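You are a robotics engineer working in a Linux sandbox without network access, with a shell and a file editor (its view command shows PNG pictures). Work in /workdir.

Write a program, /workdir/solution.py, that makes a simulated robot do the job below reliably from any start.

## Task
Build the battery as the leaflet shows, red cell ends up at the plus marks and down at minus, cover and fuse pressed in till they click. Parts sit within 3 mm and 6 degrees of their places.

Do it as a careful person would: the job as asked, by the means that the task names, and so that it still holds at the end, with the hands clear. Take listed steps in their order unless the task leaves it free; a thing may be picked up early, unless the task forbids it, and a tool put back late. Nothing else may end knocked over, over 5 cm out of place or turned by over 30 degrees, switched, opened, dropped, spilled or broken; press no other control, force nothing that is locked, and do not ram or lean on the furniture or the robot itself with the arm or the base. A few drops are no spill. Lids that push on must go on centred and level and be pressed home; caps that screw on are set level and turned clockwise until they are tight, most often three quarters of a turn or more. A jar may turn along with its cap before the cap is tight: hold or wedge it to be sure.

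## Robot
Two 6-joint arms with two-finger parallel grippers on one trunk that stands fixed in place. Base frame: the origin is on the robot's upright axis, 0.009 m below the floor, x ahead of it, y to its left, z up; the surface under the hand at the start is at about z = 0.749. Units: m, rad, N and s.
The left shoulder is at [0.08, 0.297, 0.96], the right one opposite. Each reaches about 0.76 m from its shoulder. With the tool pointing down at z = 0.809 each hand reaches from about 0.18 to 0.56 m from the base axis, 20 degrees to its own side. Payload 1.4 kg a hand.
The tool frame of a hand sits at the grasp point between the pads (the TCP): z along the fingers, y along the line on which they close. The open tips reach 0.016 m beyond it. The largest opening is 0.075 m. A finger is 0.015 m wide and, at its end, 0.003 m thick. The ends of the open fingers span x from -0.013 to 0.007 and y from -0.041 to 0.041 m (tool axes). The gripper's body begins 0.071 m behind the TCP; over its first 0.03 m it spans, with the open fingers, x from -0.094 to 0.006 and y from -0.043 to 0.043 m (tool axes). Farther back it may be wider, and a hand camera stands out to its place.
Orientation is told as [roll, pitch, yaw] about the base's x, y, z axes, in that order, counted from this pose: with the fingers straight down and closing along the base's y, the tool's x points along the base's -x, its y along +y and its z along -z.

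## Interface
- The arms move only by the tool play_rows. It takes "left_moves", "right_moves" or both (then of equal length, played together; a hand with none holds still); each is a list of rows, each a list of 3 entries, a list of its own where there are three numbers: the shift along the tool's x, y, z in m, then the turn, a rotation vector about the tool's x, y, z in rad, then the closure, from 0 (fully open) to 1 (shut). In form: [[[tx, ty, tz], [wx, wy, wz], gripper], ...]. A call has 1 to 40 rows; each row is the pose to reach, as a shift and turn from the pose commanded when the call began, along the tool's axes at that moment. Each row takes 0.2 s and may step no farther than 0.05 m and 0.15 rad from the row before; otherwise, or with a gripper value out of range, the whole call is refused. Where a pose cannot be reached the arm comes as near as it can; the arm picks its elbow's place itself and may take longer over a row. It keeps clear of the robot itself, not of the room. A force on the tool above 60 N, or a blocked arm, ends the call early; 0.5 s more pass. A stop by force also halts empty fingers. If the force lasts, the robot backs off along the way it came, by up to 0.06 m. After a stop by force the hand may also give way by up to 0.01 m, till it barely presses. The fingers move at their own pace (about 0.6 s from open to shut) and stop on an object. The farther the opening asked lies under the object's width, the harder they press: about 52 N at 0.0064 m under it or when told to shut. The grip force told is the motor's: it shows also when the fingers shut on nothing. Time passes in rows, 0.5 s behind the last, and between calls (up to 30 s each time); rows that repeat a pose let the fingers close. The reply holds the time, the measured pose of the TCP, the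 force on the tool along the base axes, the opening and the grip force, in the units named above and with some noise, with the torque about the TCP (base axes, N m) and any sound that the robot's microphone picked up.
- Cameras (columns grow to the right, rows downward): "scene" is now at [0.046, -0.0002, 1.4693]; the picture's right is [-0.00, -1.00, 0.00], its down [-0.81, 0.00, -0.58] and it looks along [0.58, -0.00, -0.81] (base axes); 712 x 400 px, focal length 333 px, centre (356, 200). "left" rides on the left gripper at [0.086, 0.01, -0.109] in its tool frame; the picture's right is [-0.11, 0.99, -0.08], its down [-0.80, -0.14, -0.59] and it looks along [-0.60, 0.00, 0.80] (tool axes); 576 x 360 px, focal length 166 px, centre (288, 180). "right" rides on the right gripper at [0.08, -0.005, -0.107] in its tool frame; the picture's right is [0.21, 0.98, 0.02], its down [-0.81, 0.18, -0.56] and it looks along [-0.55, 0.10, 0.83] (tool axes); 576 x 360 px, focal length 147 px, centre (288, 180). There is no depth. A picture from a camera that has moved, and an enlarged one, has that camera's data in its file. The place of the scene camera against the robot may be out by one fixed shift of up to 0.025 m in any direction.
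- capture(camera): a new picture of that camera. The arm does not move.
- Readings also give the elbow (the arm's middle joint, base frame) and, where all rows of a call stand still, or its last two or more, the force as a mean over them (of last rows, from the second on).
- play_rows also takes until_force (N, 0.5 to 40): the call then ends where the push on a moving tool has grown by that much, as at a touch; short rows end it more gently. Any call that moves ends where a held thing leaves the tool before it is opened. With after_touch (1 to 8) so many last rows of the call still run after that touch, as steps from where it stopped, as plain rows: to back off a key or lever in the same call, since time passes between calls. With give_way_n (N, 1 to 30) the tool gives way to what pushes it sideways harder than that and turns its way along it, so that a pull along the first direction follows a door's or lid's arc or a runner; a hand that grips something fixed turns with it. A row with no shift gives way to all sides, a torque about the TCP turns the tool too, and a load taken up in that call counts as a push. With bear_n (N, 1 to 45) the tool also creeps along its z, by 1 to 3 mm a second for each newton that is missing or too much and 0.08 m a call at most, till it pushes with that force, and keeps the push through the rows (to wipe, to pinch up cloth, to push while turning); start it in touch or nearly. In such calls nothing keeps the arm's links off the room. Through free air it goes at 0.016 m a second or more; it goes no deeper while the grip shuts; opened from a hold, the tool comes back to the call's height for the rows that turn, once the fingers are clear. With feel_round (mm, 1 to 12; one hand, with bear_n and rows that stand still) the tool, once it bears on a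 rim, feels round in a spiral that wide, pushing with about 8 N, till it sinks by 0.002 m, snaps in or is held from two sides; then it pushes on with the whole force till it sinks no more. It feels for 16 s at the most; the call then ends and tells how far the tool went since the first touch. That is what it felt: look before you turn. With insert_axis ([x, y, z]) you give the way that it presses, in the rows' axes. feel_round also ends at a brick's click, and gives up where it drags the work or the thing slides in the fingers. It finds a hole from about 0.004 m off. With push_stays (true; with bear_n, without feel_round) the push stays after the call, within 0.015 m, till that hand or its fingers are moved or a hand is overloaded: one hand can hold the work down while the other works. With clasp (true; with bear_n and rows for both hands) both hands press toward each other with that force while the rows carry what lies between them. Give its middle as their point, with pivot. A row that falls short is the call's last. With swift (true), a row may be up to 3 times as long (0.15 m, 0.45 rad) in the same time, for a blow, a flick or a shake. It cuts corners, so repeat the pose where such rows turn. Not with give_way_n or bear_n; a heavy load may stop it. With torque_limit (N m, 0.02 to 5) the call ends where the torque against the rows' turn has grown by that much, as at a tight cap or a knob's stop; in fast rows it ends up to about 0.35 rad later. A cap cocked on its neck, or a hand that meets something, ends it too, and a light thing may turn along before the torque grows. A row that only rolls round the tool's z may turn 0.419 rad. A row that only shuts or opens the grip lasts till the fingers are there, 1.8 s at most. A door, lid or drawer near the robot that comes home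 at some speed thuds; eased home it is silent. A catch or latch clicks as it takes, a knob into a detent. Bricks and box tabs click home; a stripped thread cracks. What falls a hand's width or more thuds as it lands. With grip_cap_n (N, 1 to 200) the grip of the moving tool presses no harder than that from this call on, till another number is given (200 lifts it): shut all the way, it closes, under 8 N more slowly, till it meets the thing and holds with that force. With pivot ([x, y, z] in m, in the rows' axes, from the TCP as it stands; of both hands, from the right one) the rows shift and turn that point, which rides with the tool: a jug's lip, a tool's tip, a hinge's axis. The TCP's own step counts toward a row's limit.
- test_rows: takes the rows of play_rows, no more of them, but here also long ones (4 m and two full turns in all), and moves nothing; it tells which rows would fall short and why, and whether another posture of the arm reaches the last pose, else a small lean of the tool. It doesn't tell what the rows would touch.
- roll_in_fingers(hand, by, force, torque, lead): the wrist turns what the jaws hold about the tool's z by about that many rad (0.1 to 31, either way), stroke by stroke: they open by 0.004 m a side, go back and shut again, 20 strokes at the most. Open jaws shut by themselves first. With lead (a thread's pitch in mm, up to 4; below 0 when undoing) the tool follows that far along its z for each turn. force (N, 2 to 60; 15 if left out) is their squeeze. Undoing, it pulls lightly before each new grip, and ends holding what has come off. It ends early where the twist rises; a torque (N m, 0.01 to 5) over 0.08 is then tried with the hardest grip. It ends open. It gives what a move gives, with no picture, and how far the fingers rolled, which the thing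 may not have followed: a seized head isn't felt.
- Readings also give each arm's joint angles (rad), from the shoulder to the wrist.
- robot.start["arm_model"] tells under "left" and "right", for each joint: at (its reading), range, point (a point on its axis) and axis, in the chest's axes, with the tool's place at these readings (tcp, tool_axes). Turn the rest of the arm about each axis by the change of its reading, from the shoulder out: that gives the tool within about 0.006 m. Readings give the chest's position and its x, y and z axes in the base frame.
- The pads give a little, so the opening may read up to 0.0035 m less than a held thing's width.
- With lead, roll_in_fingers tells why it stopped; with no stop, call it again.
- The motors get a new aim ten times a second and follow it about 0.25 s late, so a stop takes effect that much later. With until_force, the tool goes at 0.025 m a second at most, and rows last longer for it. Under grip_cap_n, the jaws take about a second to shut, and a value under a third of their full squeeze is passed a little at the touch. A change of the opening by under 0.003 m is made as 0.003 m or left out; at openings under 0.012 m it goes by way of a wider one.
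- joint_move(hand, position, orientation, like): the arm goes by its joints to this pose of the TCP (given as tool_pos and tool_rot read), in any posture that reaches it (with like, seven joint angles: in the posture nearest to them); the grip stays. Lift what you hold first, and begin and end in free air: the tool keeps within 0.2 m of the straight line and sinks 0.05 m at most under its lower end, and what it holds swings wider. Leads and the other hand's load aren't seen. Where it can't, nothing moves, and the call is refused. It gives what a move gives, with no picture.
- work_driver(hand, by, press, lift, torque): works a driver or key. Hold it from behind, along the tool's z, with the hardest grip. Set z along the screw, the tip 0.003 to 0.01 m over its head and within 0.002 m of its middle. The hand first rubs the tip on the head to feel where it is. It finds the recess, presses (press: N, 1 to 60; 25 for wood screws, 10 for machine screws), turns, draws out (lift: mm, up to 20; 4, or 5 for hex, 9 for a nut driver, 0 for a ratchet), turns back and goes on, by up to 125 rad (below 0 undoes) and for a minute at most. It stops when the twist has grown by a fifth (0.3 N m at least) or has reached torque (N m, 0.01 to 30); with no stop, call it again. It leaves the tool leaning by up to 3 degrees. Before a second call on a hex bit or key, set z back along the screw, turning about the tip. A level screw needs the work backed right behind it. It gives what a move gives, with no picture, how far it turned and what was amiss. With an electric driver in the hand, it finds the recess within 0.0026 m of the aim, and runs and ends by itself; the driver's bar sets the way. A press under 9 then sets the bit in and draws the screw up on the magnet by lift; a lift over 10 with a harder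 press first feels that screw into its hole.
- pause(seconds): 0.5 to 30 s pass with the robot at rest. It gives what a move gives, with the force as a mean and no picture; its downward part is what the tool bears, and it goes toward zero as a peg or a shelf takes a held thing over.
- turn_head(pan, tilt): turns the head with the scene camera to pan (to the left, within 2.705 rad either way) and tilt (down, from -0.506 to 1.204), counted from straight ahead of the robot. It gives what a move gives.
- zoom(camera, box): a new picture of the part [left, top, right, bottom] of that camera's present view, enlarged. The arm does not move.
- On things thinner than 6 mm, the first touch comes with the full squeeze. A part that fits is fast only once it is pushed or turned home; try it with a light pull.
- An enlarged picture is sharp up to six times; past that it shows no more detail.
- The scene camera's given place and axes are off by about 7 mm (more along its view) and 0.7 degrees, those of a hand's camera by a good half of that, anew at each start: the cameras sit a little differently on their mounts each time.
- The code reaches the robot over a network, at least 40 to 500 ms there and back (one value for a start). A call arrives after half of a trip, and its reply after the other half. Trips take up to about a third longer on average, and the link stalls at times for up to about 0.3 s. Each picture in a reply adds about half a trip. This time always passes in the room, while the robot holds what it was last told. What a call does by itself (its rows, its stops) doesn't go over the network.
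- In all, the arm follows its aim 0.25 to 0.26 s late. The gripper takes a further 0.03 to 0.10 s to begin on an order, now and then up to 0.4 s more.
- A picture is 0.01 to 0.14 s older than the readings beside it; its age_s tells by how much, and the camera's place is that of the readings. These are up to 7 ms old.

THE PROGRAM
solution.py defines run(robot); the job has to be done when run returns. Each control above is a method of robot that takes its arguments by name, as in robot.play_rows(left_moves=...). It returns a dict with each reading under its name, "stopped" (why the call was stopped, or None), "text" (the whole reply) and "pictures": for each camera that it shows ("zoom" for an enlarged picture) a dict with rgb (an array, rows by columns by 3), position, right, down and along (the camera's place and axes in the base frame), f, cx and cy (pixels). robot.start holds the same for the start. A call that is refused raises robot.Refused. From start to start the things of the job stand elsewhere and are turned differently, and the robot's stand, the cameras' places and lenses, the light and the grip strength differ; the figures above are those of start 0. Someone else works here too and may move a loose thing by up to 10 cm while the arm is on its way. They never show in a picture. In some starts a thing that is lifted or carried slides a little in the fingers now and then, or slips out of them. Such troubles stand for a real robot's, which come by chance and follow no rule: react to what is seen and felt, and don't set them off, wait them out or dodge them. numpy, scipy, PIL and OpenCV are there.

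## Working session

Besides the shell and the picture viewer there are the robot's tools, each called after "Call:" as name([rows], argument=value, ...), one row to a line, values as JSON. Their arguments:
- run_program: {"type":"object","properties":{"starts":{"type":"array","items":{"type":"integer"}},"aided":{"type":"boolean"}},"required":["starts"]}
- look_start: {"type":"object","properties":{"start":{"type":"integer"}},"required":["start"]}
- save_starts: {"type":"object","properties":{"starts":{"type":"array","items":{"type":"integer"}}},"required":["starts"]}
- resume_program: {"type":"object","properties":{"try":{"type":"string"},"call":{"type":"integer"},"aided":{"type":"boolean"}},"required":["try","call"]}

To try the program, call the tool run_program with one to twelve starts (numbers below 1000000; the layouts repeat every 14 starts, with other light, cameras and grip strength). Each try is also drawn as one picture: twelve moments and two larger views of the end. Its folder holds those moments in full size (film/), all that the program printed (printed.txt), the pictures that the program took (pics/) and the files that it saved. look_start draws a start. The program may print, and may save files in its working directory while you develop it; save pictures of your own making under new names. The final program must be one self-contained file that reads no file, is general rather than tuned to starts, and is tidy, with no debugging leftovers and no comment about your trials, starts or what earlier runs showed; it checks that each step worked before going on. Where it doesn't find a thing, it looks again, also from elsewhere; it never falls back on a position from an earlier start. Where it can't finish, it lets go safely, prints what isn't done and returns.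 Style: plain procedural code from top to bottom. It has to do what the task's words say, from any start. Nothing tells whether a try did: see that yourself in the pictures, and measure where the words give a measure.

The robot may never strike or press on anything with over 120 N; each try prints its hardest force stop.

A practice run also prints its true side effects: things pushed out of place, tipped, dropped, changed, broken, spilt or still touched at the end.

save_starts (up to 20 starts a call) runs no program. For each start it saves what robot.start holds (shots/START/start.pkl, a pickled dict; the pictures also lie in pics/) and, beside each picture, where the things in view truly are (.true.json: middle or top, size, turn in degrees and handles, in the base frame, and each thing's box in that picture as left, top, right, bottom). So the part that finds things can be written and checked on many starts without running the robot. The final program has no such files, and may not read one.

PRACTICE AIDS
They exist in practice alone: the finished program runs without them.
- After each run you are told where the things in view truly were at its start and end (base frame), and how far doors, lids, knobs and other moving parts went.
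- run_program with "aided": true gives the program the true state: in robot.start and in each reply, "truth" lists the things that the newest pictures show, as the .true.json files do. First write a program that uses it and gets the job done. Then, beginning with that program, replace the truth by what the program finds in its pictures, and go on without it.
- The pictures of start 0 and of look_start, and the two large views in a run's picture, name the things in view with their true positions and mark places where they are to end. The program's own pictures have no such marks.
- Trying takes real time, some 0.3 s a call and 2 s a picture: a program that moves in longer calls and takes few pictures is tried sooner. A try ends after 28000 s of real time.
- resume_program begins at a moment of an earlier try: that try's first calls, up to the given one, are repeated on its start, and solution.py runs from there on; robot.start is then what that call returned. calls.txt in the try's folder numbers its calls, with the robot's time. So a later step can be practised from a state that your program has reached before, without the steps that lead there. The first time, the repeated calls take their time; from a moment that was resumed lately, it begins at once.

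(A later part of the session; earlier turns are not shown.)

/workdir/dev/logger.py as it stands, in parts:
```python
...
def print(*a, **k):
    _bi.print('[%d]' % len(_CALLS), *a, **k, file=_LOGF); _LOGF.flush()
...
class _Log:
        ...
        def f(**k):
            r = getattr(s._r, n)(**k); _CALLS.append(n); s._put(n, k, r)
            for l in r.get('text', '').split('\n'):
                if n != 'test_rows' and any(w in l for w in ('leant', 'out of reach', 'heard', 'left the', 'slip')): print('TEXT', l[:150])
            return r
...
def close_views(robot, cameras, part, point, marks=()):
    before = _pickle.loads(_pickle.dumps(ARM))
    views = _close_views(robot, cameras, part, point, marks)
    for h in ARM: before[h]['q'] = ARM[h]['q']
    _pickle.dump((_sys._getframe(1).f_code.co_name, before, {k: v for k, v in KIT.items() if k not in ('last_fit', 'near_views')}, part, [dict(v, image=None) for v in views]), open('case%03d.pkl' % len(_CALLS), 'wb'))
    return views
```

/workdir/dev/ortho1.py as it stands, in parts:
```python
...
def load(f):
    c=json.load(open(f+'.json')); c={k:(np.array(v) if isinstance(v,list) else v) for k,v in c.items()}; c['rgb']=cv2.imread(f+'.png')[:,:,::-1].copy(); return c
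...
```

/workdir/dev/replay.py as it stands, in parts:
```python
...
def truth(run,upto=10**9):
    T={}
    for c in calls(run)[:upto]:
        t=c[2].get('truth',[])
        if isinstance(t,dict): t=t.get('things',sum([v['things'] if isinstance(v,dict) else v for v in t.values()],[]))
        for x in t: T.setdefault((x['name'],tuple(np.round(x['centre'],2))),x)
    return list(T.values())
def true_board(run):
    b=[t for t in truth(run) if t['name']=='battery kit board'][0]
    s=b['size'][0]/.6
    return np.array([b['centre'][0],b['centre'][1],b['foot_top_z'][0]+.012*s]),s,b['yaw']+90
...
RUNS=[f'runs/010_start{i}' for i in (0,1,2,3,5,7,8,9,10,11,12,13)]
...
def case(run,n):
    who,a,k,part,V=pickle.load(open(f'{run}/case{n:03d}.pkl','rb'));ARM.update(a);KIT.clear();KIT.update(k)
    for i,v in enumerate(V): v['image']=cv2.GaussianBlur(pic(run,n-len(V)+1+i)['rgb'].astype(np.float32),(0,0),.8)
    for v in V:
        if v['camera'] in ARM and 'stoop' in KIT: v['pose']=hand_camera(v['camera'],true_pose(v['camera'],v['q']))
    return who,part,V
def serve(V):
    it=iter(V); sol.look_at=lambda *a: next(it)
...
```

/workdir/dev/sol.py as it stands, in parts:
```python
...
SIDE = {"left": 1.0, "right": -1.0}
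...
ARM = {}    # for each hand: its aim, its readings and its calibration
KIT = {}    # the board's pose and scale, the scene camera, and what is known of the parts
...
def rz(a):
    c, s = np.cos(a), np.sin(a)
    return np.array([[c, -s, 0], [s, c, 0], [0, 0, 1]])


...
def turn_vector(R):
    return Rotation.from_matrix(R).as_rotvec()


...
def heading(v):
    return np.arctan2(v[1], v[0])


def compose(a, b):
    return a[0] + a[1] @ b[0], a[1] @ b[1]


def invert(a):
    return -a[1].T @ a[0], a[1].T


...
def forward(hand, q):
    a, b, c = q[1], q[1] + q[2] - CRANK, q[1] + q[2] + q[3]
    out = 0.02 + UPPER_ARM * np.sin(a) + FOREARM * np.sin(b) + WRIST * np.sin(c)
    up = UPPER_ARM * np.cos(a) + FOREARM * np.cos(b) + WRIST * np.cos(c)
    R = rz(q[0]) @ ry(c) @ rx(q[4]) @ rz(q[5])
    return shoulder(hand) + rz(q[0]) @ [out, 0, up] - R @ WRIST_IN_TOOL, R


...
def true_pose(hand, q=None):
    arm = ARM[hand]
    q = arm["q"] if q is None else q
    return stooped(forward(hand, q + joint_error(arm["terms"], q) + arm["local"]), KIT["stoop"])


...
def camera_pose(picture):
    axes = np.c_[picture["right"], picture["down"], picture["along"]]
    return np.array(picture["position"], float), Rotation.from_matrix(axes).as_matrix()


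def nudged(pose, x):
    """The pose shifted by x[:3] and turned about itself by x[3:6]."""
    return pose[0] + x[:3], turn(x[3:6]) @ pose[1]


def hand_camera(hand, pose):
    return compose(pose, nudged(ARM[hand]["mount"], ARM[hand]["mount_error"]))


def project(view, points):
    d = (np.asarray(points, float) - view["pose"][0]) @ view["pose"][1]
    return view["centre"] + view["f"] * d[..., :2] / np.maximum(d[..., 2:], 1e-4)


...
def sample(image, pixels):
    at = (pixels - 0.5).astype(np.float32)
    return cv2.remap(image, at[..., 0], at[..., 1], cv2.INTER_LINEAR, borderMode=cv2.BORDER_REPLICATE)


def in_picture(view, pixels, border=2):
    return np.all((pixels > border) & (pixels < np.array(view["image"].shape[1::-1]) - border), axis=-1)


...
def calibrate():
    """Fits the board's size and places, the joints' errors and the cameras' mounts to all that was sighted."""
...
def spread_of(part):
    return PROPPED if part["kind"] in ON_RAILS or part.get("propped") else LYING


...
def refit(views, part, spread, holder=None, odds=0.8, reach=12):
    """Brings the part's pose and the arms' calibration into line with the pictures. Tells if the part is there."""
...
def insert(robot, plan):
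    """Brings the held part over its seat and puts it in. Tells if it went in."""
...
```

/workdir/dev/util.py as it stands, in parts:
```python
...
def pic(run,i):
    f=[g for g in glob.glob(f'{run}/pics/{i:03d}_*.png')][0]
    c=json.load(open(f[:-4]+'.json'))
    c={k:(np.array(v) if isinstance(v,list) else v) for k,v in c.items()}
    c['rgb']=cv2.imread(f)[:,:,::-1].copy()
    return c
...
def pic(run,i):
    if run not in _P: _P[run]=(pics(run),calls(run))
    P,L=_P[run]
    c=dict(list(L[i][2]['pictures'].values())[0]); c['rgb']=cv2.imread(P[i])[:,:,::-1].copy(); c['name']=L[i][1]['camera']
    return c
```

```bash
cd /workdir && python3 -c "
import json
T=json.load(open('shots/5/pics/000_scene.true.json'))
T=T['things'] if isinstance(T,dict) else T
for t in T[:40]: print(t)
" | cut -c1-250; cat summ.py; cat dev/util.py; cat dev/mk_scenes.py dev/t_find.py dev/t_plan.py
```

```text
{'name': 'battery cell', 'centre': [0.429, 0.009, 0.78], 'size': [0.019, 0.019, 0.067], 'yaw': 83.0, 'tilt': 0, 'foot_top_z': [0.746, 0.813], 'box': [322, 207, 331, 223]}
{'name': 'battery cell', 'centre': [0.44, 0.082, 0.78], 'size': [0.019, 0.019, 0.067], 'yaw': -64.0, 'tilt': 180, 'foot_top_z': [0.746, 0.813], 'box': [298, 208, 308, 222]}
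{'name': 'battery cell', 'centre': [0.436, 0.133, 0.78], 'size': [0.019, 0.019, 0.067], 'yaw': -143.0, 'tilt': 180, 'foot_top_z': [0.746, 0.813], 'box': [281, 211, 292, 225]}
{'name': 'battery cell', 'centre': [0.413, 0.173, 0.78], 'size': [0.019, 0.019, 0.067], 'yaw': -73.0, 'tilt': 0, 'foot_top_z': [0.746, 0.813], 'box': [268, 220, 280, 235]}
{'name': 'battery cell', 'centre': [0.488, 0.059, 0.78], 'size': [0.019, 0.019, 0.067], 'yaw': 146.0, 'tilt': 0, 'foot_top_z': [0.746, 0.813], 'box': [305, 194, 313, 208]}
{'name': 'battery cell', 'centre': [0.484, 0.111, 0.78], 'size': [0.019, 0.019, 0.067], 'yaw': -34.0, 'tilt': 180, 'foot_top_z': [0.746, 0.813], 'box': [288, 197, 298, 211]}
{'name': 'battery cell', 'centre': [0.48, 0.162, 0.78], 'size': [0.019, 0.019, 0.067], 'yaw': 14.0, 'tilt': 0, 'foot_top_z': [0.746, 0.813], 'box': [272, 201, 283, 214]}
{'name': 'battery cell', 'centre': [0.536, 0.037, 0.78], 'size': [0.019, 0.019, 0.067], 'yaw': -11.0, 'tilt': 180, 'foot_top_z': [0.746, 0.813], 'box': [311, 181, 319, 195]}
{'name': 'battery cell', 'centre': [0.527, 0.117, 0.78], 'size': [0.019, 0.019, 0.067], 'yaw': 50.0, 'tilt': 180, 'foot_top_z': [0.746, 0.813], 'box': [286, 187, 296, 201]}
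{'name': 'battery cell', 'centre': [0.588, 0.095, 0.78], 'size': [0.019, 0.019, 0.067], 'yaw': -177.0, 'tilt': 0, 'foot_top_z': [0.746, 0.813], 'box': [292, 171, 302, 187]}
{'name': 'cell spacer', 'centre': [0.559, -0.251, 0.764], 'size': [0.117, 0.049, 0.018], 'yaw': -86.0, 'tilt': 0, 'foot_top_z': [0.755, 0.773], 'box': [392, 167, 413, 182]}
{'name': 'contact board', 'centre': [0.663, -0.247, 0.76], 'size': [0.111, 0.043, 0.011], 'yaw': 127.0, 'tilt': 0, 'foot_top_z': [0.755, 0.766], 'box': [382, 148, 400, 161]}
{'name': 'battery cover', 'centre': [0.646, 0.14, 0.786], 'size': [0.123, 0.055, 0.08], 'yaw': -72.0, 'tilt': 0, 'foot_top_z': [0.746, 0.826], 'box': [262, 150, 304, 185]}
{'name': 'blade fuse', 'centre': [0.45, -0.309, 0.749], 'size': [0.02, 0.005, 0.02], 'yaw': -17.0, 'tilt': 90, 'foot_top_z': [0.746, 0.752]}
{'name': 'battery base', 'centre': [0.566, -0.064, 0.76], 'size': [0.133, 0.055, 0.027], 'yaw': -86.0, 'tilt': 0, 'foot_top_z': [0.746, 0.773], 'box': [325, 175, 351, 193]}
{'name': 'battery kit board', 'centre': [0.566, -0.069, 0.758], 'size': [0.619, 0.289, 0.049], 'yaw': -86.0, 'tilt': 0, 'foot_top_z': [0.734, 0.783], 'box': [257, 147, 441, 240]}
import json,glob,pickle,sys
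for s in map(int,sys.argv[1:]):
    T={}
    for c in ['scene','left','right']:
        for t in json.load(open(f'shots/{s}/pics/000_{c}.true.json'))['things']:
            T[(t['name'],tuple(t['centre']))]=t
    d=pickle.load(open(f'shots/{s}/start.pkl','rb'))
    print('==',s,d['left_tool_pos'],d['right_tool_pos'],d['head pan, tilt'])
    for k,t in sorted(T.items()):
        print('  ',t['name'],t['centre'],t.get('size'),t.get('yaw'),t.get('tilt'),t.get('foot_top_z'))
import pickle,glob,json,numpy as np,cv2,os
np.set_printoptions(precision=4,suppress=True,linewidth=200)
def calls(run):
    f=open(f'{run}/calls.pkl','rb');L=[]
    while True:
        try: L.append(pickle.load(f))
        except EOFError: return L
def pic(run,i):
    f=[g for g in glob.glob(f'{run}/pics/{i:03d}_*.png')][0]
    c=json.load(open(f[:-4]+'.json'))
    c={k:(np.array(v) if isinstance(v,list) else v) for k,v in c.items()}
    c['rgb']=cv2.imread(f)[:,:,::-1].copy()
    return c
def pics(run):
    """my call number -> file"""
    L=calls(run); F=sorted(glob.glob(f'{run}/pics/*.png'),key=lambda f:int(os.path.basename(f).split('_')[0]))
    idx=[i for i,c in enumerate(L) if i>0 and c[2]['pictures']]
    F=F[len(F)-len(idx):] if idx else []
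    return dict(zip(idx,F))
_P={}
def pic(run,i):
    if run not in _P: _P[run]=(pics(run),calls(run))
    P,L=_P[run]
    c=dict(list(L[i][2]['pictures'].values())[0]); c['rgb']=cv2.imread(P[i])[:,:,::-1].copy(); c['name']=L[i][1]['camera']
    return c
from replay import *
import copy
out={}
for run in RUNS:
    sol.print=lambda *a: None
    L=begin(run);first={}
    for i,c in enumerate(L):
        if 'left_width' in c[2]: take_readings(c[2])
        if c[0]=='zoom' and c[1]['camera']!='scene' and i not in (12,14):
            h=c[1]['camera'];first[h]=first.get(h,0)+1
            (sight_fingertips if first[h] in (2,3) else sight_label)(as_view(pic(run,i),h),h)
    calibrate();take_readings(L[4][2])
    V=[as_view(pic(run,i),L[i][1]['camera']) for i in (8,7,9,12,14)]
    ok=[align(v) for v in (V[0],V[3],V[4])]
    for v in V: v['image']=v['image'].astype(np.float16)
    KIT.pop('last_fit');pickle.dump((ARM,KIT,V),open(run+'/scene.pkl','wb'))
    print(run,[len(a['sightings']) for a in ARM.values()],ok,round(KIT['scale']*1000/true_board(run)[1],4),[round(v['f']) for v in V],flush=True)
from replay import *
import time
ims=[]
N={'cell':'battery cell','spacer':'cell spacer','contact board':'contact board','cover':'battery cover','fuse':'blade fuse'}
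for run in RUNS:
    if sys.argv[1:] and run.split('start')[1] not in sys.argv[1:]: continue
    A,K,V=pickle.load(open(run+'/scene.pkl','rb'));ARM.update(A);KIT.update(K)
    for v in V: v['image']=v['image'].astype(np.float32)
    t=time.time();take_stock(V);t=time.time()-t
    out=[];E=[]
    p,s,yaw=true_board(run);T=truth(run)
    for part in KIT['loose']:
        pts=np.vstack(SOLIDS[part['kind']]);c=within(KIT['board'],at(part['pose'],(pts.min(0)+pts.max(0))/2))
        e=min([norm(((np.array(x['centre'])-p)@rz(np.radians(yaw))/s*1000-c)[:2]) for x in T if x['name']==N[part['kind']]])
        sh=100*part['met']//(part['met']+part['missed'])
        if part['kind']=='cell': E.append((e,sh,round(part['pose'][1][2,2])))
        else: out.append(f"{part['kind'][:3]}{'' if abs(part['pose'][1][2,2])>.9 else 'L'}{e:.0f}({sh})")
    E=np.array(E)
    print(run[-7:],f'{t:.0f}s',len(E),'sum',E[:,2].sum(),'maxerr',E[:,0].max().round(1),'minshare',E[:,1].min(),*out,flush=True)
    pickle.dump(KIT['loose'],open(run+'/loose.pkl','wb'));ims.append(np.hstack([draw_parts(v,KIT['loose'],1) for v in V[3:]]))
if len(ims)<=4: cv2.imwrite('a.png',np.vstack(ims))
from replay import *
import time
def desc(m):
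    if m is None: return 'NONE'
    a=compose(m['from'],m['grasp']['pose']);b=compose(m['to'],m['grasp']['pose'])
    L=lambda t:int(round(np.degrees(np.arccos(-t[1][2,2]))*(1 if t[1][2,0]<=0 else -1)))
    return f"{m['part']['kind'][:3]}:{m['hand'][0]}w{m['grasp']['width']*1000:.0f},{L(a)}>{L(b)},d{m['drop']*1000:.0f},c{m['cost']:.1f}{'' if m['last'] else '*'}".replace('cel:','').replace('w19,','').replace('w18,','').replace('w17,','')
for run in RUNS:
    if sys.argv[1:] and run.split('start')[1] not in sys.argv[1:]: continue
    A,K,V=pickle.load(open(run+'/scene.pkl','rb'));ARM.update(A);KIT.update(K,loose=pickle.load(open(run+'/loose.pkl','rb')),built=[]);KIT['home']=KIT['board']
    out=[];t=time.time()
    for p in KIT['loose']:
        u,v,z=within(KIT['board'],middle_of(p))
        if u<-140 and abs(v)<310:
            m=plan_move(p,None,True);out.append('STRAY '+desc(m))
            if m: p['pose']=m['to']
    put_board(shifted(KIT['board'],-KIT['board'][1][:,0]*(KIT['board'][0][0]-WORKING_DISTANCE)))
    steps=[('cell',(*POCKETS[i],37),FLAT if i%2 else UPSIDE_DOWN) for i in (1,3,0,2,4,5,7,9,6,8)]+[('spacer',(0,0,61.5),FLAT),('contact board',(0,0,72),FLAT),('cover',(0,0,17.5),FLAT),('fuse',(0,0,88),FLAT)]
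    for kind,p,R in steps:
        for _ in range(4):
            m=plan_step(kind,(p,R));out.append(desc(m))
            if m is None: m={'part':[x for x in KIT['loose'] if x['kind']==kind][0],'last':True,'to':seat_pose((p,R))}
            m['part']['pose']=m['to']
            if m['last']: break
        forget(m['part']);KIT['built'].append(m['part'])
    print(run[-7:],KIT['board'][0][1].round(3),f'{time.time()-t:.0f}s',*out,flush=True)
```

```bash
cd /workdir && cat > dev/t10.py <<'E'
from replay import *
import json,glob
lk=lambda P:(P[...,2]-P[...,1])/(P[...,2]+P[...,1]+84)
for run in RUNS:
    T=truth(run); f=[t for t in T if 'fuse' in t['name']]
    p,s,yaw=true_board(run)
    out=[]
    for i in (9,14):
        c=pic(run,i); v={'pose':camera_pose(c),'f':c['f'],'centre':np.array([c['cx'],c['cy']]),'image':cv2.GaussianBlur(c['rgb'].astype(np.float32),(0,0),2)}
        x,y=project(v,f[0]['centre']).astype(int)
        P=v['image'][max(0,y-40):y+40,max(0,x-40):x+40].reshape(-1,3)
        if not len(P): continue
        u,w=np.meshgrid(np.arange(-.13,.13,.01),np.arange(-.28,.0,.01))
        px=project(v,p+np.stack([u,w,0*u],-1)@rz(np.radians(yaw)).T)
        B=sample(v['image'],px)[in_picture(v,px)]
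        out+=[P[lk(P).argmax()].round(),lk(P).max().round(2),np.median(B,0).round(),np.percentile(lk(B),(50,75,95,100)).round(2)]
    print(run[-7:],*out)
E
python3 dev/t10.py
```

```text
_start0 [ 37.  94. 177.] 0.23 [ 76. 106. 111.] [0.03 0.04 0.04 0.22] [52. 58. 61.] 0.02 [65. 61. 58.] [-0.01 -0.    0.05  0.05]
_start1 [ 40.  67. 155.] 0.29 [ 78.  91. 111.] [0.08 0.09 0.09 0.27] [37. 43. 85.] 0.2 [67. 65. 60.] [-0.01  0.05  0.09  0.1 ]
_start2 [ 59. 114. 203.] 0.22 [ 89. 116. 121.] [0.03 0.03 0.04 0.05] [ 91. 119. 132.] 0.04 [76. 78. 71.] [-0.02  0.01  0.04  0.05]
_start3 [ 34.  84. 187.] 0.29 [ 78. 101. 119.] [0.08 0.09 0.09 0.18] [ 65.  90. 153.] 0.19 [84. 94. 93.] [0.01 0.07 0.09 0.13]
_start5 [ 45. 103. 197.] 0.24 [ 76.  95. 113.] [0.07 0.08 0.08 0.09] [ 44.  89. 169.] 0.23 [87. 83. 80.] [-0.    0.06  0.07  0.18]
_start7 [ 46.  79. 176.] 0.29 [ 92. 101. 122.] [0.07 0.08 0.08 0.28] [ 62.  77. 149.] 0.23 [89. 83. 82.] [-0.    0.07  0.08  0.2 ]
_start8 [ 61. 102. 212.] 0.28 [ 88. 112. 123.] [0.04 0.05 0.05 0.12] [ 42.  70. 158.] 0.28 [72. 76. 70.] [-0.01  0.04  0.05  0.26]
_start9 [ 47. 107. 194.] 0.22 [126. 134. 128.] [0.04 0.05 0.06 0.22] [ 56. 108. 179.] 0.19 [ 92. 113. 118.] [-0.    0.04  0.05  0.19]
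start10 [ 72. 124. 201.] 0.19 [125. 150. 173.] [0.06 0.06 0.07 0.18] [134. 159. 186.] 0.06 [ 95. 106.  88.] [0.01 0.06 0.06 0.07]
start11 [ 45.  95. 249.] 0.36 [ 88. 118. 147.] [0.08 0.09 0.1  0.28] [ 30.  54. 154.] 0.34 [68. 86. 83.] [0.02 0.1  0.12 0.13]
start12 [ 43.  78. 137.] 0.2 [141. 202. 239.] [0.07 0.08 0.09 0.11] [ 94. 132. 207.] 0.18 [138. 191. 198.] [0.06 0.07 0.09 0.1 ]
start13 [ 43.  76. 187.] 0.32 [ 73.  90. 101.] [0.04 0.05 0.06 0.31] [ 73.  75. 104.] 0.11 [72. 76. 67.] [-0.02  0.02  0.06  0.25]
```

```bash
cd /workdir && cat dev/mk_sights.py dev/t_cal10.py dev/t8.py dev/ed.py; tail -30 runs/028_start4/log.txt | grep -v glide | cut -c1-160
```

```text
import sys; sys.path.insert(0,'dev')
from replay import *
from multiprocessing import Pool
def one(run):
    S={h:[] for h in SIDE}; b0=None
    for f in sorted(glob.glob(run+'/case*.pkl')):
        n=int(f[-7:-4]); d=pickle.load(open(f,'rb'))
        if d[2]['board'][0][0]>0.47 or len(d[2]['built'])>10: continue
        who,part,V=case(run,n); KIT.setdefault('stoop',np.zeros(3)); A=pickle.loads(pickle.dumps((ARM,KIT)))
        for v in V:
            h=v['camera']
            if h not in ARM or any(norm(v['q']-s['q'])<0.12 for s in S[h]): continue
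            align_hand(v); o,seen=visible_marks(v)
            x,C,sh,hi=fit_edges(lambda x:[(dict(v,pose=nudged(v['pose'],x)),o,seen)],[.06]*3+[.3]*3,(4,3,2,2))
            if hi.sum()>130 and hi.sum()>0.74*sh.sum(): S[h].append({'q':v['q'],'pose':nudged(v['pose'],x),'cover':C,'board':KIT['board'],'n':n})
    pickle.dump((S,A),open(run+'/sights.pkl','wb')); return run,{h:len(S[h]) for h in S}
with Pool(2) as p: print(p.map(one,sys.argv[1:]))
import sys; sys.path.insert(0,'dev')
from replay import *
from multiprocessing import Pool
def fwd(hand,q,d):
    a,b,c=q[1],q[1]+q[2]-CRANK,q[1]+q[2]+q[3]
    out=0.02+(UPPER_ARM+d[0])*np.sin(a)+(FOREARM+d[1])*np.sin(b)+(WRIST+d[2])*np.sin(c)
    up=(UPPER_ARM+d[0])*np.cos(a)+(FOREARM+d[1])*np.cos(b)+(WRIST+d[2])*np.cos(c)
    R=rz(q[0])@ry(c)@rx(q[4])@rz(q[5])
    return shoulder(hand)+d[3:]+rz(q[0])@[out,0,up]-R@WRIST_IN_TOOL,R
def one(a):
    run,h=a; S,(A,K)=pickle.load(open(run+'/sights.pkl','rb')); ARM.update(A); KIT.update(K); arm=A[h]
    S=arm['sightings']+S[h]; W=[]; txt=f'{run[-9:]} {h[0]} n={len(S)}'
    for s in S:
        s.setdefault('board',K['board'] if s is S[len(arm['sightings'])-1] else K['home'])
        J=jacobian(h,s['q'],arm['mount'][0])*JOINT_SCATTER
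        W.append(np.linalg.inv(np.linalg.cholesky(2*s['cover']+J@J.T)))
    for name,rows in (('base',{}),('links',{0:[.004]*3+[0]*3}),('shift',{0:[0]*3+[.004]*3}),('gain',{1:[.015]*6}),('sin',{2:[.01]*6,3:[.01]*6}),('sin2',{4:[.006]*6,5:[.006]*6})):
        extra=np.zeros((6,6))
        for k,v in rows.items(): extra[k]=v
        spread=np.r_[TERM_SPREAD.ravel(),extra.ravel(),MOUNT_SPREAD,.05,[.02]*7,STOOP_SPREAD]; free=spread>0
        def full(y):
            x=np.zeros(len(spread)); x[free]=y*spread[free]; return x
        def mis(y):
            x=full(y); T=x[:48].reshape(8,6); m=nudged(arm['mount'],x[48:54]); o=[]; z=x[54:]
            for s,w in zip(S,W):
                q=s['q']; q=q+joint_error(USUAL_TERMS+T[:2],q)+T[3]*(q-[0,.5,1.5,1,0,0])+T[4]*np.sin(q)+T[5]*np.cos(q)+T[6]*np.sin(2*q)+T[7]*np.cos(2*q)
                a=compose(stooped(fwd(h,q,T[2]),USUAL_STOOP+z[8:]),m); B=s['board'][0]
                dx,dy,an=z[2:5] if B[0]<.47 else z[5:8]
                b=B+[dx,dy,z[1]]+(1+z[0])*rz(an)@(s['pose'][0]-B),rz(an)@s['pose'][1]
                o.append(w@np.r_[a[0]-b[0],turn_vector(a[1]@b[1].T)])
            o+=[(project({'pose':m,'f':1,'centre':0},e)-s)/0.002 for e,s in arm['tips']]
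            return np.concatenate(o+[y])
        r=least_squares(mis,np.zeros(free.sum()),loss='soft_l1',f_scale=3); x=full(r.x); T=(x*1000).round()[:48].reshape(8,6).astype(int)
        txt+=f"\n   {name} {r.cost:.0f} s={KIT['scale']*1000*(1+x[54]):.4f} "+''.join(str(T[2+k][extra[k]>0]) for k in rows)
        if name=='base': txt+=f"{T[0]} {(x[6:12]*1000).round(1)} mount {(x[48:54]*1000).round()} board {(x[55:59]*1000).round()} stoop {(x[-3:-1]*1000).round()} tips {r.fun[6*len(S):6*len(S)+2*len(arm['tips'])].round(1)}"
    return txt
with Pool(2) as p: print('\n'.join(p.map(one,[(r,h) for r in sys.argv[1:] for h in SIDE])))
import sys,io,contextlib; sys.path.insert(0,'dev')
from replay import *
from multiprocessing import Pool
def one(run):
    out=[];S=[]
    for f in sorted(glob.glob(run+'/case*.pkl')):
        n=int(f[-7:-4]); who=pickle.load(open(f,'rb'))[0]
        if who!='take' or (run[-1]=='1' and n>470) or n>601: continue
        who,part,V=case(run,n); serve(V); h=V[1]['camera']; p0=true_pose(h)[0]; o=io.StringIO()
        with contextlib.redirect_stdout(o):
            V=close_views(None,('scene',h),part,None,KIT['loose']); ok=refit(V,part,spread_of(part))
        out.append(f"{n} {h[0]} {ok} {o.getvalue().split('moved')[0][4:]} q{ARM[h]['q'][[0,4,5]].round(1)} d{((true_pose(h)[0]-p0)*1000).round().astype(int)}")
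    return '\n'.join(out)+'\n'+str(np.array([s['q'] for s in ARM['left']['sightings']]).round(1).T)
with Pool(2) as p: print('\n'.join(p.map(one,sys.argv[1:])))
def sub(p,*pairs):
    p='/workdir/src/'+p; s=open(p).read()
    for a,b in pairs:
        assert s.count(a)==1,(p,a,s.count(a)); s=s.replace(a,b)
    open(p,'w').write(s)
def func(p,name,new):
    import re
    p='/workdir/src/'+p; s=open(p).read()
    a=s.index('def '+name+'('); m=re.search(r'\n\n\n(?=\S)|\n*\Z',s[a:])
    rest=s[a+m.start():]
    open(p,'w').write(s[:a]+new.strip('\n')+rest if new else s[:a]+rest.lstrip('\n'))
[717] slide [array([ 5.2,  2.3, -0. ]), array([ 7.7,  3.9, -0. ])] 2.9
[718] slide [array([ 4.9,  2.1, -0. ]), array([ 7.5,  3.7, -0. ])] 3.6
[719] slide [array([ 4.5,  2. , -0. ]), array([ 7.2,  3.6, -0. ])] 4.4
[720] slide [array([ 4.4,  1.9, -0. ]), array([ 6.8,  3.4, -0. ])] 5.1
[721] slide [array([ 4. ,  1.7, -0. ]), array([ 6.2,  3.2, -0. ])] 5.8
[722] slide [array([ 3.3,  1.4, -0. ]), array([ 4.3,  2.3, -0. ])] 6.1
[728] board 0.8382978723404255
[728] BOARD [-12.   -3.2  -0. ] [0.  0.  0.8]
[735] slide [array([16. ,  4.1,  0. ]), array([7.7, 3.3, 0. ])] 3.0
[736] slide [array([10.7,  1.2, -0. ]), array([ 6.2,  3. , -0. ])] 3.3
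[737] slide [array([ 9. ,  1.2, -0. ]), array([ 5.6,  2.8, -0. ])] 3.9
[738] slide [array([ 8.8,  1.1, -0. ]), array([ 5.3,  2.6, -0. ])] 4.6
[739] slide [array([ 7.2,  0.9, -0. ]), array([ 4.8,  2.6, -0. ])] 5.2
[740] slide [array([ 5.8,  0.5, -0. ]), array([ 4.2,  2.2, -0. ])] 5.7
[741] slide [array([-4.8, -0.6, -0. ]), array([ 1.2,  1.5, -0. ])] 6.3
[747] board 0.8446808510638298
[747] BOARD [-0.4 -2.   0. ] [ 0.   0.  -0.5]
[747] Not done: 1 x cover to be built in; 1 x fuse to be built in.
```

```bash
cd /workdir && cat > dev/t11.py <<'E'
import sys,io,contextlib; sys.path.insert(0,'dev')
from replay import *
from multiprocessing import Pool
run='runs/028_start4'
S,_=pickle.load(open(run+'/sights.pkl','rb'))
print(np.array([np.r_[s['n'],s['q']] for s in S['left']]).round(2))
def one(a):
    n,mode=a
    who,part,V=case(run,n); h=V[1]['camera']; o=io.StringIO()
    with contextlib.redirect_stdout(o):
        if mode:
            for hh in ARM:
                more=[s for s in S[hh] if s['n']<440]
                if mode==1: more=sorted(more,key=lambda s:s['q'][2])[:2]
                for s in ARM[hh]['sightings']:
                    if s['board'][0][0]<.47:
                        s['pose']=compose(KIT['board'],compose(invert(s['board']),s['pose'])); s['board']=KIT['board']
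                ARM[hh]['sightings']+=[dict(s,pose=compose(KIT['board'],compose(invert(s['board']),s['pose'])),board=KIT['board']) for s in more]
            calibrate()
            V[0]['pose']=KIT['camera']; V[1]['pose']=hand_camera(h,true_pose(h,V[1]['q']))
        serve(V);p0=true_pose(h)[0]; o.truncate(0); o.seek(0)
        V=close_views(None,('scene',h),part,None,KIT['loose']); ok=refit(V,part,spread_of(part))
    return f"{n} {mode} s={KIT['scale']*1000:.4f} {h[0]} {ok} {o.getvalue().split('[')[0][4:]} q{ARM[h]['q'].round(1)} d{((true_pose(h)[0]-p0)*1000).round().astype(int)}"
with Pool(2) as p: print('\n'.join(p.map(one,[(n,m) for n in (531,550,569,587) for m in (0,1,2)])))
E
python3 dev/t11.py
```

```text
[[123.    -0.79   0.46   1.78   0.62   0.03   0.05]
 [132.    -0.68   0.72   1.13   1.01   0.04   0.1 ]
 [136.    -0.68   0.78   1.25   0.83   0.04   0.1 ]
 [148.     0.68  -0.03   1.81   1.12   0.63   1.36]
 [154.    -0.9    0.36   1.92   0.57   0.01  -0.06]
 [163.    -0.75   0.89   0.84   1.13   0.03   0.03]
 [167.    -0.74   0.96   0.94   0.97   0.03   0.04]
 [185.    -0.57   0.46   1.77   0.63   0.02   0.  ]
 [194.    -0.67   0.65   1.24   1.02   0.16   0.89]
 [198.    -0.68   0.71   1.37   0.84   0.15   0.88]
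 [220.    -0.46   0.22   2.13   0.34  -0.04  -0.14]
 [229.    -0.69   0.64   1.27   0.88   0.29   0.84]
 [233.    -0.71   0.72   1.36   0.72   0.25   0.83]
 [250.    -0.44   0.19   2.15   0.52  -0.    -0.13]
 [260.    -0.8    0.96   0.7    1.21   0.15   0.75]
 [264.    -0.8    0.99   0.83   1.02   0.14   0.74]
 [295.    -0.68   0.79   1.     1.25   0.03   0.1 ]
 [332.    -0.76   0.77   1.23   0.87   0.03   0.02]
 [360.    -0.82   0.91   0.75   1.19   0.02  -0.04]
 [381.    -0.6    0.25   2.05   0.74   0.03  -0.03]
 [390.    -0.72   0.87   0.86   1.31   0.03   0.06]
 [394.    -0.72   0.95   0.92   1.17   0.03   0.06]
 [444.    -0.7    1.1    0.68   1.27   0.06  -0.69]]
531 0 s=1.0236 l True cover s59/82 s34/55 l129/133 l24/26 moved  q[-0.5  1.   1.   1.1  0.   1. ] d[-10   1   0]
531 1 s=1.0252 l True cover s59/82 s34/55 l129/133 l25/26 moved  q[-0.5  1.   1.   1.1  0.   1. ] d[-8  0  1]
531 2 s=1.0284 l True cover s61/81 s34/55 l130/133 l26/26 moved  q[-0.5  1.   1.   1.1  0.   1. ] d[-7 -1  0]
550 0 s=1.0236 l True cover s36/84 s33/55 l61/103 l0/0 moved  q[-0.5  1.1  0.7  1.3 -0.1  0.9] d[1 7 1]
550 1 s=1.0252 l True cover s35/66 s34/53 l58/105 l0/0 moved  q[-0.5  1.1  0.7  1.3 -0.1  0.9] d[-3  4  3]
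550 2 s=1.0284 l True cover s31/47 s33/53 l100/102 l0/1 moved  q[-0.5  1.1  0.7  1.3 -0.1  0.9] d[-12   1   1]
569 0 s=1.0236 l True cover s46/71 s36/49 l118/131 l34/35 moved  q[-0.5  1.   1.   1.1  0.   1. ] d[-11   0  -1]
569 1 s=1.0252 l True cover s48/71 s36/49 l118/131 l34/35 moved  q[-0.5  1.   1.   1.1  0.   1. ] d[-9  0  0]
569 2 s=1.0284 l True cover s48/70 s36/49 l119/132 l35/35 moved  q[-0.5  1.   1.   1.1  0.   1. ] d[-8 -1  0]
587 0 s=1.0236 l False cover s36/87 s34/52 l48/105 l0/0 moved  q[-0.5  1.2  0.6  1.3 -0.1  0.9] d[0 6 0]
587 1 s=1.0252 l True cover s34/84 s34/52 l53/105 l0/0 moved  q[-0.5  1.2  0.6  1.3 -0.1  0.9] d[3 6 1]
587 2 s=1.0284 l True cover s35/58 s34/47 l61/105 l0/0 moved  q[-0.5  1.2  0.6  1.3 -0.1  0.9] d[-5  2  0]
```

```bash
cd /workdir && cat > dev/t12.py <<'E'
import sys,io,contextlib; sys.path.insert(0,'dev')
from replay import *
run=sys.argv[1];h=sys.argv[2]
S,(A,K)=pickle.load(open(run+'/sights.pkl','rb')); ARM.update(A); KIT.update(K)
for hh in ARM:
    ARM[hh]['local']=np.zeros(6)
    for s in ARM[hh]['sightings']:
        if s['board'][0][0]<.47:
            s['pose']=compose(KIT['board'],compose(invert(s['board']),s['pose'])); s['board']=KIT['board']
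    ARM[hh]['sightings']+=[dict(s,pose=compose(KIT['board'],compose(invert(s['board']),s['pose'])),board=KIT['board']) for s in S[hh]]
def res():
    out=[]
    for s in ARM[h]['sightings']:
        t=true_pose(h,s['q']);c=hand_camera(h,t); t2=compose(s['pose'],compose(invert(c),t))
        out.append(((t2[0]-t[0])*1000,turn_vector(t2[1]@t[1].T)*1000))
    return out
a=res(); print(ARM[h]['terms']*1000,ARM[h]['mount_error']*1000);calibrate(); b=res();print(ARM[h]['terms']*1000,ARM[h]['mount_error']*1000)
for s,x,y in zip(ARM[h]['sightings'],a,b): print(s.get('n','-'),s['q'].round(2),s['q'][1:4].sum().round(2),*[v.round().astype(int) for v in (*x,*y)])
E
python3 dev/t12.py runs/028_start4 left
```

```text
[[ 36.8668  -9.4762   9.5774  86.6751 -27.2373 -35.2257]
 [  0.       0.8265   4.2639  13.5702  15.9194   0.    ]] [-2.6842 -2.7451 -0.6945  2.4453 -0.9556 -2.5744]
sighting errors [ 2.  2.  3.  3.  2.  4.  2.  2.  1.  4.  4.  6.  3.  3.  3.  3.  1.  6.  7.  2.  2.  2.  2.  3.  4.  2. 10. 10.  2.  2.  6.  2.  3.  6. 14.  1.  2.  2.  3.  4.  2.  3.  2.  3.  2.  4.  3.  3.  4.]
sighting errors [ 1.  2.  3.  3.  2.  4.  2.  2.  1.  4.  4.  5.  3.  3.  3.  3.  1.  7.  7.  2.  2.  1.  2.  3.  4.  2. 11. 10.  2.  2.  7.  2.  4.  7.  0.  1.  2.  2.  3.  4.  2.  3.  2.  3.  2.  4.  3.  3.  4.]
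calibrated [0.4055 0.0085 0.7536] 4.51 1.0287 [-0.0024 -0.007 ]
[[ 37.2535  -7.9155 -10.9332 115.8513 -25.7585 -37.6749]
 [  0.       1.3553   3.4749   2.5026  23.7118   0.    ]] [-1.3603 -2.9036 -1.21    0.5114 -5.2325 -1.1165]
- [-0.45  0.22  1.83  1.09  0.    0.55] 3.14 [-1  0  2] [1 3 3] [0 0 0] [-1 -5  2]
- [-0.67  0.28  1.75  0.81  0.02 -0.57] 2.84 [1 1 0] [ 5 -1  2] [ 1  1 -1] [ 0 -4  1]
- [-0.69  0.6   1.37  0.57  0.01 -0.89] 2.54 [0 2 0] [-2 -3  1] [1 2 1] [-6 -5 -1]
- [-0.42  0.44  1.55  0.75  0.46  0.78] 2.74 [ 0  0 -2] [ 1  2 -3] [ 0 -1 -1] [ 2 -2 -4]
- [-0.41  0.15  1.42  1.06 -0.   -0.01] 2.64 [-3 -2  0] [ 1 -3 -4] [-2 -2  0] [ 1 -2 -4]
- [ 0.71 -0.04  1.85  1.18  0.6   1.32] 2.99 [0 2 2] [4 6 1] [1 3 0] [ 8  2 -1]
- [-0.55  0.03  2.02  0.99  0.03  0.52] 3.04 [0 1 3] [3 7 1] [1 0 1] [1 2 1]
- [-0.8   0.11  1.94  0.69  0.01 -0.62] 2.73 [0 0 1] [-4  3 -1] [1 0 0] [-8  2 -1]
- [-0.78  0.41  1.62  0.39  0.   -0.91] 2.43 [0 1 1] [-6 -3  0] [0 1 1] [-8 -3 -2]
- [-0.5   0.23  1.8   0.56  0.46  0.77] 2.59 [ 0  0 -1] [-1 -1 -1] [ 0 -1 -1] [ 1 -2 -2]
- [-0.51 -0.06  1.62  0.96 -0.   -0.02] 2.52 [-1  0 -2] [-8  2 -8] [ 1 -1 -2] [-7  5 -8]
- [ 0.68 -0.03  1.84  1.09  0.63  1.36] 2.9 [ 1  0 -1] [1 1 0] [ 2  0 -2] [ 5 -1 -1]
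123 [-0.79  0.46  1.78  0.62  0.03  0.05] 2.86 [0 0 0] [ 0  7 -2] [ 1  0 -1] [-3  4 -2]
132 [-0.68  0.72  1.13  1.01  0.04  0.1 ] 2.86 [-4  2  0] [ 0 -6  0] [-1  0  0] [ -4 -10   0]
136 [-0.68  0.78  1.25  0.83  0.04  0.1 ] 2.86 [-3  1  0] [ 2 -3 -1] [-1 -1  1] [-2 -7 -1]
148 [ 0.68 -0.03  1.81  1.12  0.63  1.36] 2.89 [-1  2  2] [6 5 3] [0 3 1] [9 3 2]
154 [-0.9   0.36  1.92  0.57  0.01 -0.06] 2.85 [0 0 1] [6 7 2] [ 0 -1  1] [3 4 2]
163 [-0.75  0.89  0.84  1.13  0.03  0.03] 2.86 [-9  3 -2] [ 1 14 -1] [-5  0  0] [-3  9 -1]
167 [-0.74  0.96  0.94  0.97  0.03  0.04] 2.86 [-8  3  1] [7 3 1] [-5  0  2] [ 3 -1  1]
185 [-0.57  0.46  1.77  0.63  0.02  0.  ] 2.86 [0 1 1] [2 1 0] [1 0 0] [-1 -3  0]
194 [-0.67  0.65  1.24  1.02  0.16  0.89] 2.92 [-1  3  0] [6 3 2] [1 1 1] [ 4 -4  2]
198 [-0.68  0.71  1.37  0.84  0.15  0.88] 2.92 [-1  2  0] [ 0  5 -1] [1 0 1] [-2 -2 -1]
220 [-0.46  0.22  2.13  0.34 -0.04 -0.14] 2.69 [2 0 2] [ 3  4 -4] [2 0 1] [ 1  3 -4]
229 [-0.69  0.64  1.27  0.88  0.29  0.84] 2.79 [ 0  3 -1] [1 7 0] [2 1 0] [1 2 0]
233 [-0.71  0.72  1.36  0.72  0.25  0.83] 2.81 [-1  2  0] [-4  8 -3] [1 1 1] [-5  3 -4]
250 [-0.44  0.19  2.15  0.52 -0.   -0.13] 2.86 [1 1 2] [7 3 4] [1 1 2] [4 0 4]
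260 [-0.8   0.96  0.7   1.21  0.15  0.75] 2.87 [-12   6  -1] [-1  7  3] [-9  3  1] [-3  0  3]
264 [-0.8   0.99  0.83  1.02  0.14  0.74] 2.84 [-10   3  -3] [-8 15 -6] [-7  0 -2] [-10   8  -6]
295 [-0.68  0.79  1.    1.25  0.03  0.1 ] 3.03 [-4  2  0] [3 2 4] [-1  0  0] [-2 -5  4]
332 [-0.76  0.77  1.23  0.87  0.03  0.02] 2.87 [-2  2  0] [ 5 -7  1] [0 1 1] [  1 -11   1]
360 [-0.82  0.91  0.75  1.19  0.02 -0.04] 2.86 [-9  6 -1] [-4  3  0] [-6  3  0] [-9 -1  0]
381 [-0.6   0.25  2.05  0.74  0.03 -0.03] 3.04 [0 1 3] [ 9 11  4] [1 1 2] [5 5 4]
390 [-0.72  0.87  0.86  1.31  0.03  0.06] 3.03 [-6  2  0] [15  9  4] [-3 -1  0] [9 3 4]
394 [-0.72  0.95  0.92  1.17  0.03  0.06] 3.05 [-9  1  0] [11 14 -3] [-5 -1  0] [ 5  7 -3]
```

```bash
cd /workdir && python3 summ.py 4 1 | grep "==\|kit board\|base"; grep -h "calibrated\|BOARD" runs/028_start4/log.txt | head -4; cat > dev/t13.py <<'E'
import sys,io,contextlib; sys.path.insert(0,'dev')
from replay import *
import json
run=sys.argv[1];n=run.split('start')[1]
T=json.load(open(f'shots/{n}/pics/000_scene.true.json'))['things']
b=[t for t in T if t['name']=='battery kit board'][0]; sc=b['size'][0]/.6
B=np.array([b['centre'][0],b['centre'][1],b['foot_top_z'][0]+.012*sc]),rz(np.radians(b['yaw']+90))
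S,(A,K)=pickle.load(open(run+'/sights.pkl','rb')); ARM.update(A); KIT.update(K)
home=ARM['left']['sightings'][0]['board']; k=sc/1000/KIT['scale']
print(B[0],home[0],b['yaw']+90,np.degrees(heading(home[1][:,0])))
for h in SIDE:
  ARM[h]['local']=np.zeros(6); print(h,ARM[h]['terms'][0]*1000)
  for s in ARM[h]['sightings']+S[h]:
    rel=compose(invert(home),s['pose']); c=compose(B,(rel[0]*k,rel[1]))
    t=compose(c,invert(nudged(ARM[h]['mount'],ARM[h]['mount_error']))); r=forward(h,s['q']); Z=rz(s['q'][0])
    print(s.get('n','-'),s['q'].round(2),((t[0]-r[0])@Z*1000).round().astype(int),(turn_vector(t[1]@r[1].T)@Z*1000).round().astype(int))
E
python3 dev/t13.py runs/028_start4
```

```text
== 4 [0.3107, 0.2408, 0.9697] [0.2659, -0.0454, 0.9701] [0.028, 0.962]
   battery base [0.564, 0.0, 0.763] [0.133, 0.055, 0.027] -87.0 0 [0.75, 0.777]
== 1 [0.3499, 0.1912, 0.9692] [0.2685, -0.0634, 0.9907] [-0.428, 0.892]
   battery base [0.568, -0.049, 0.762] [0.123, 0.051, 0.025] -85.0 0 [0.75, 0.775]
[43] calibrated [0.5512 0.0195 0.753 ] 5.0 1.0267 [-0.004  -0.0156]
[43] calibrated [0.5502 0.0184 0.7515] 5.08 1.0243 [-0.0028 -0.0113]
[92] BOARD [15.   4.7 -0. ] [ 0.   0.  -0.9]
[116] calibrated [0.4036 0.0101 0.7512] 4.42 1.0236 [-0.0039 -0.0091]Traceback (most recent call last):
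  File "/workdir/dev/t13.py", line 6, in <module>
    b=[t for t in T if t['name']=='battery kit board'][0]; sc=b['size'][0]/.6
      ~~~~~~~~~~~~~~~~~~~~~~~~~~~~~~~~~~~~~~~~~~~~~~~~^^^
IndexError: list index out of range
```

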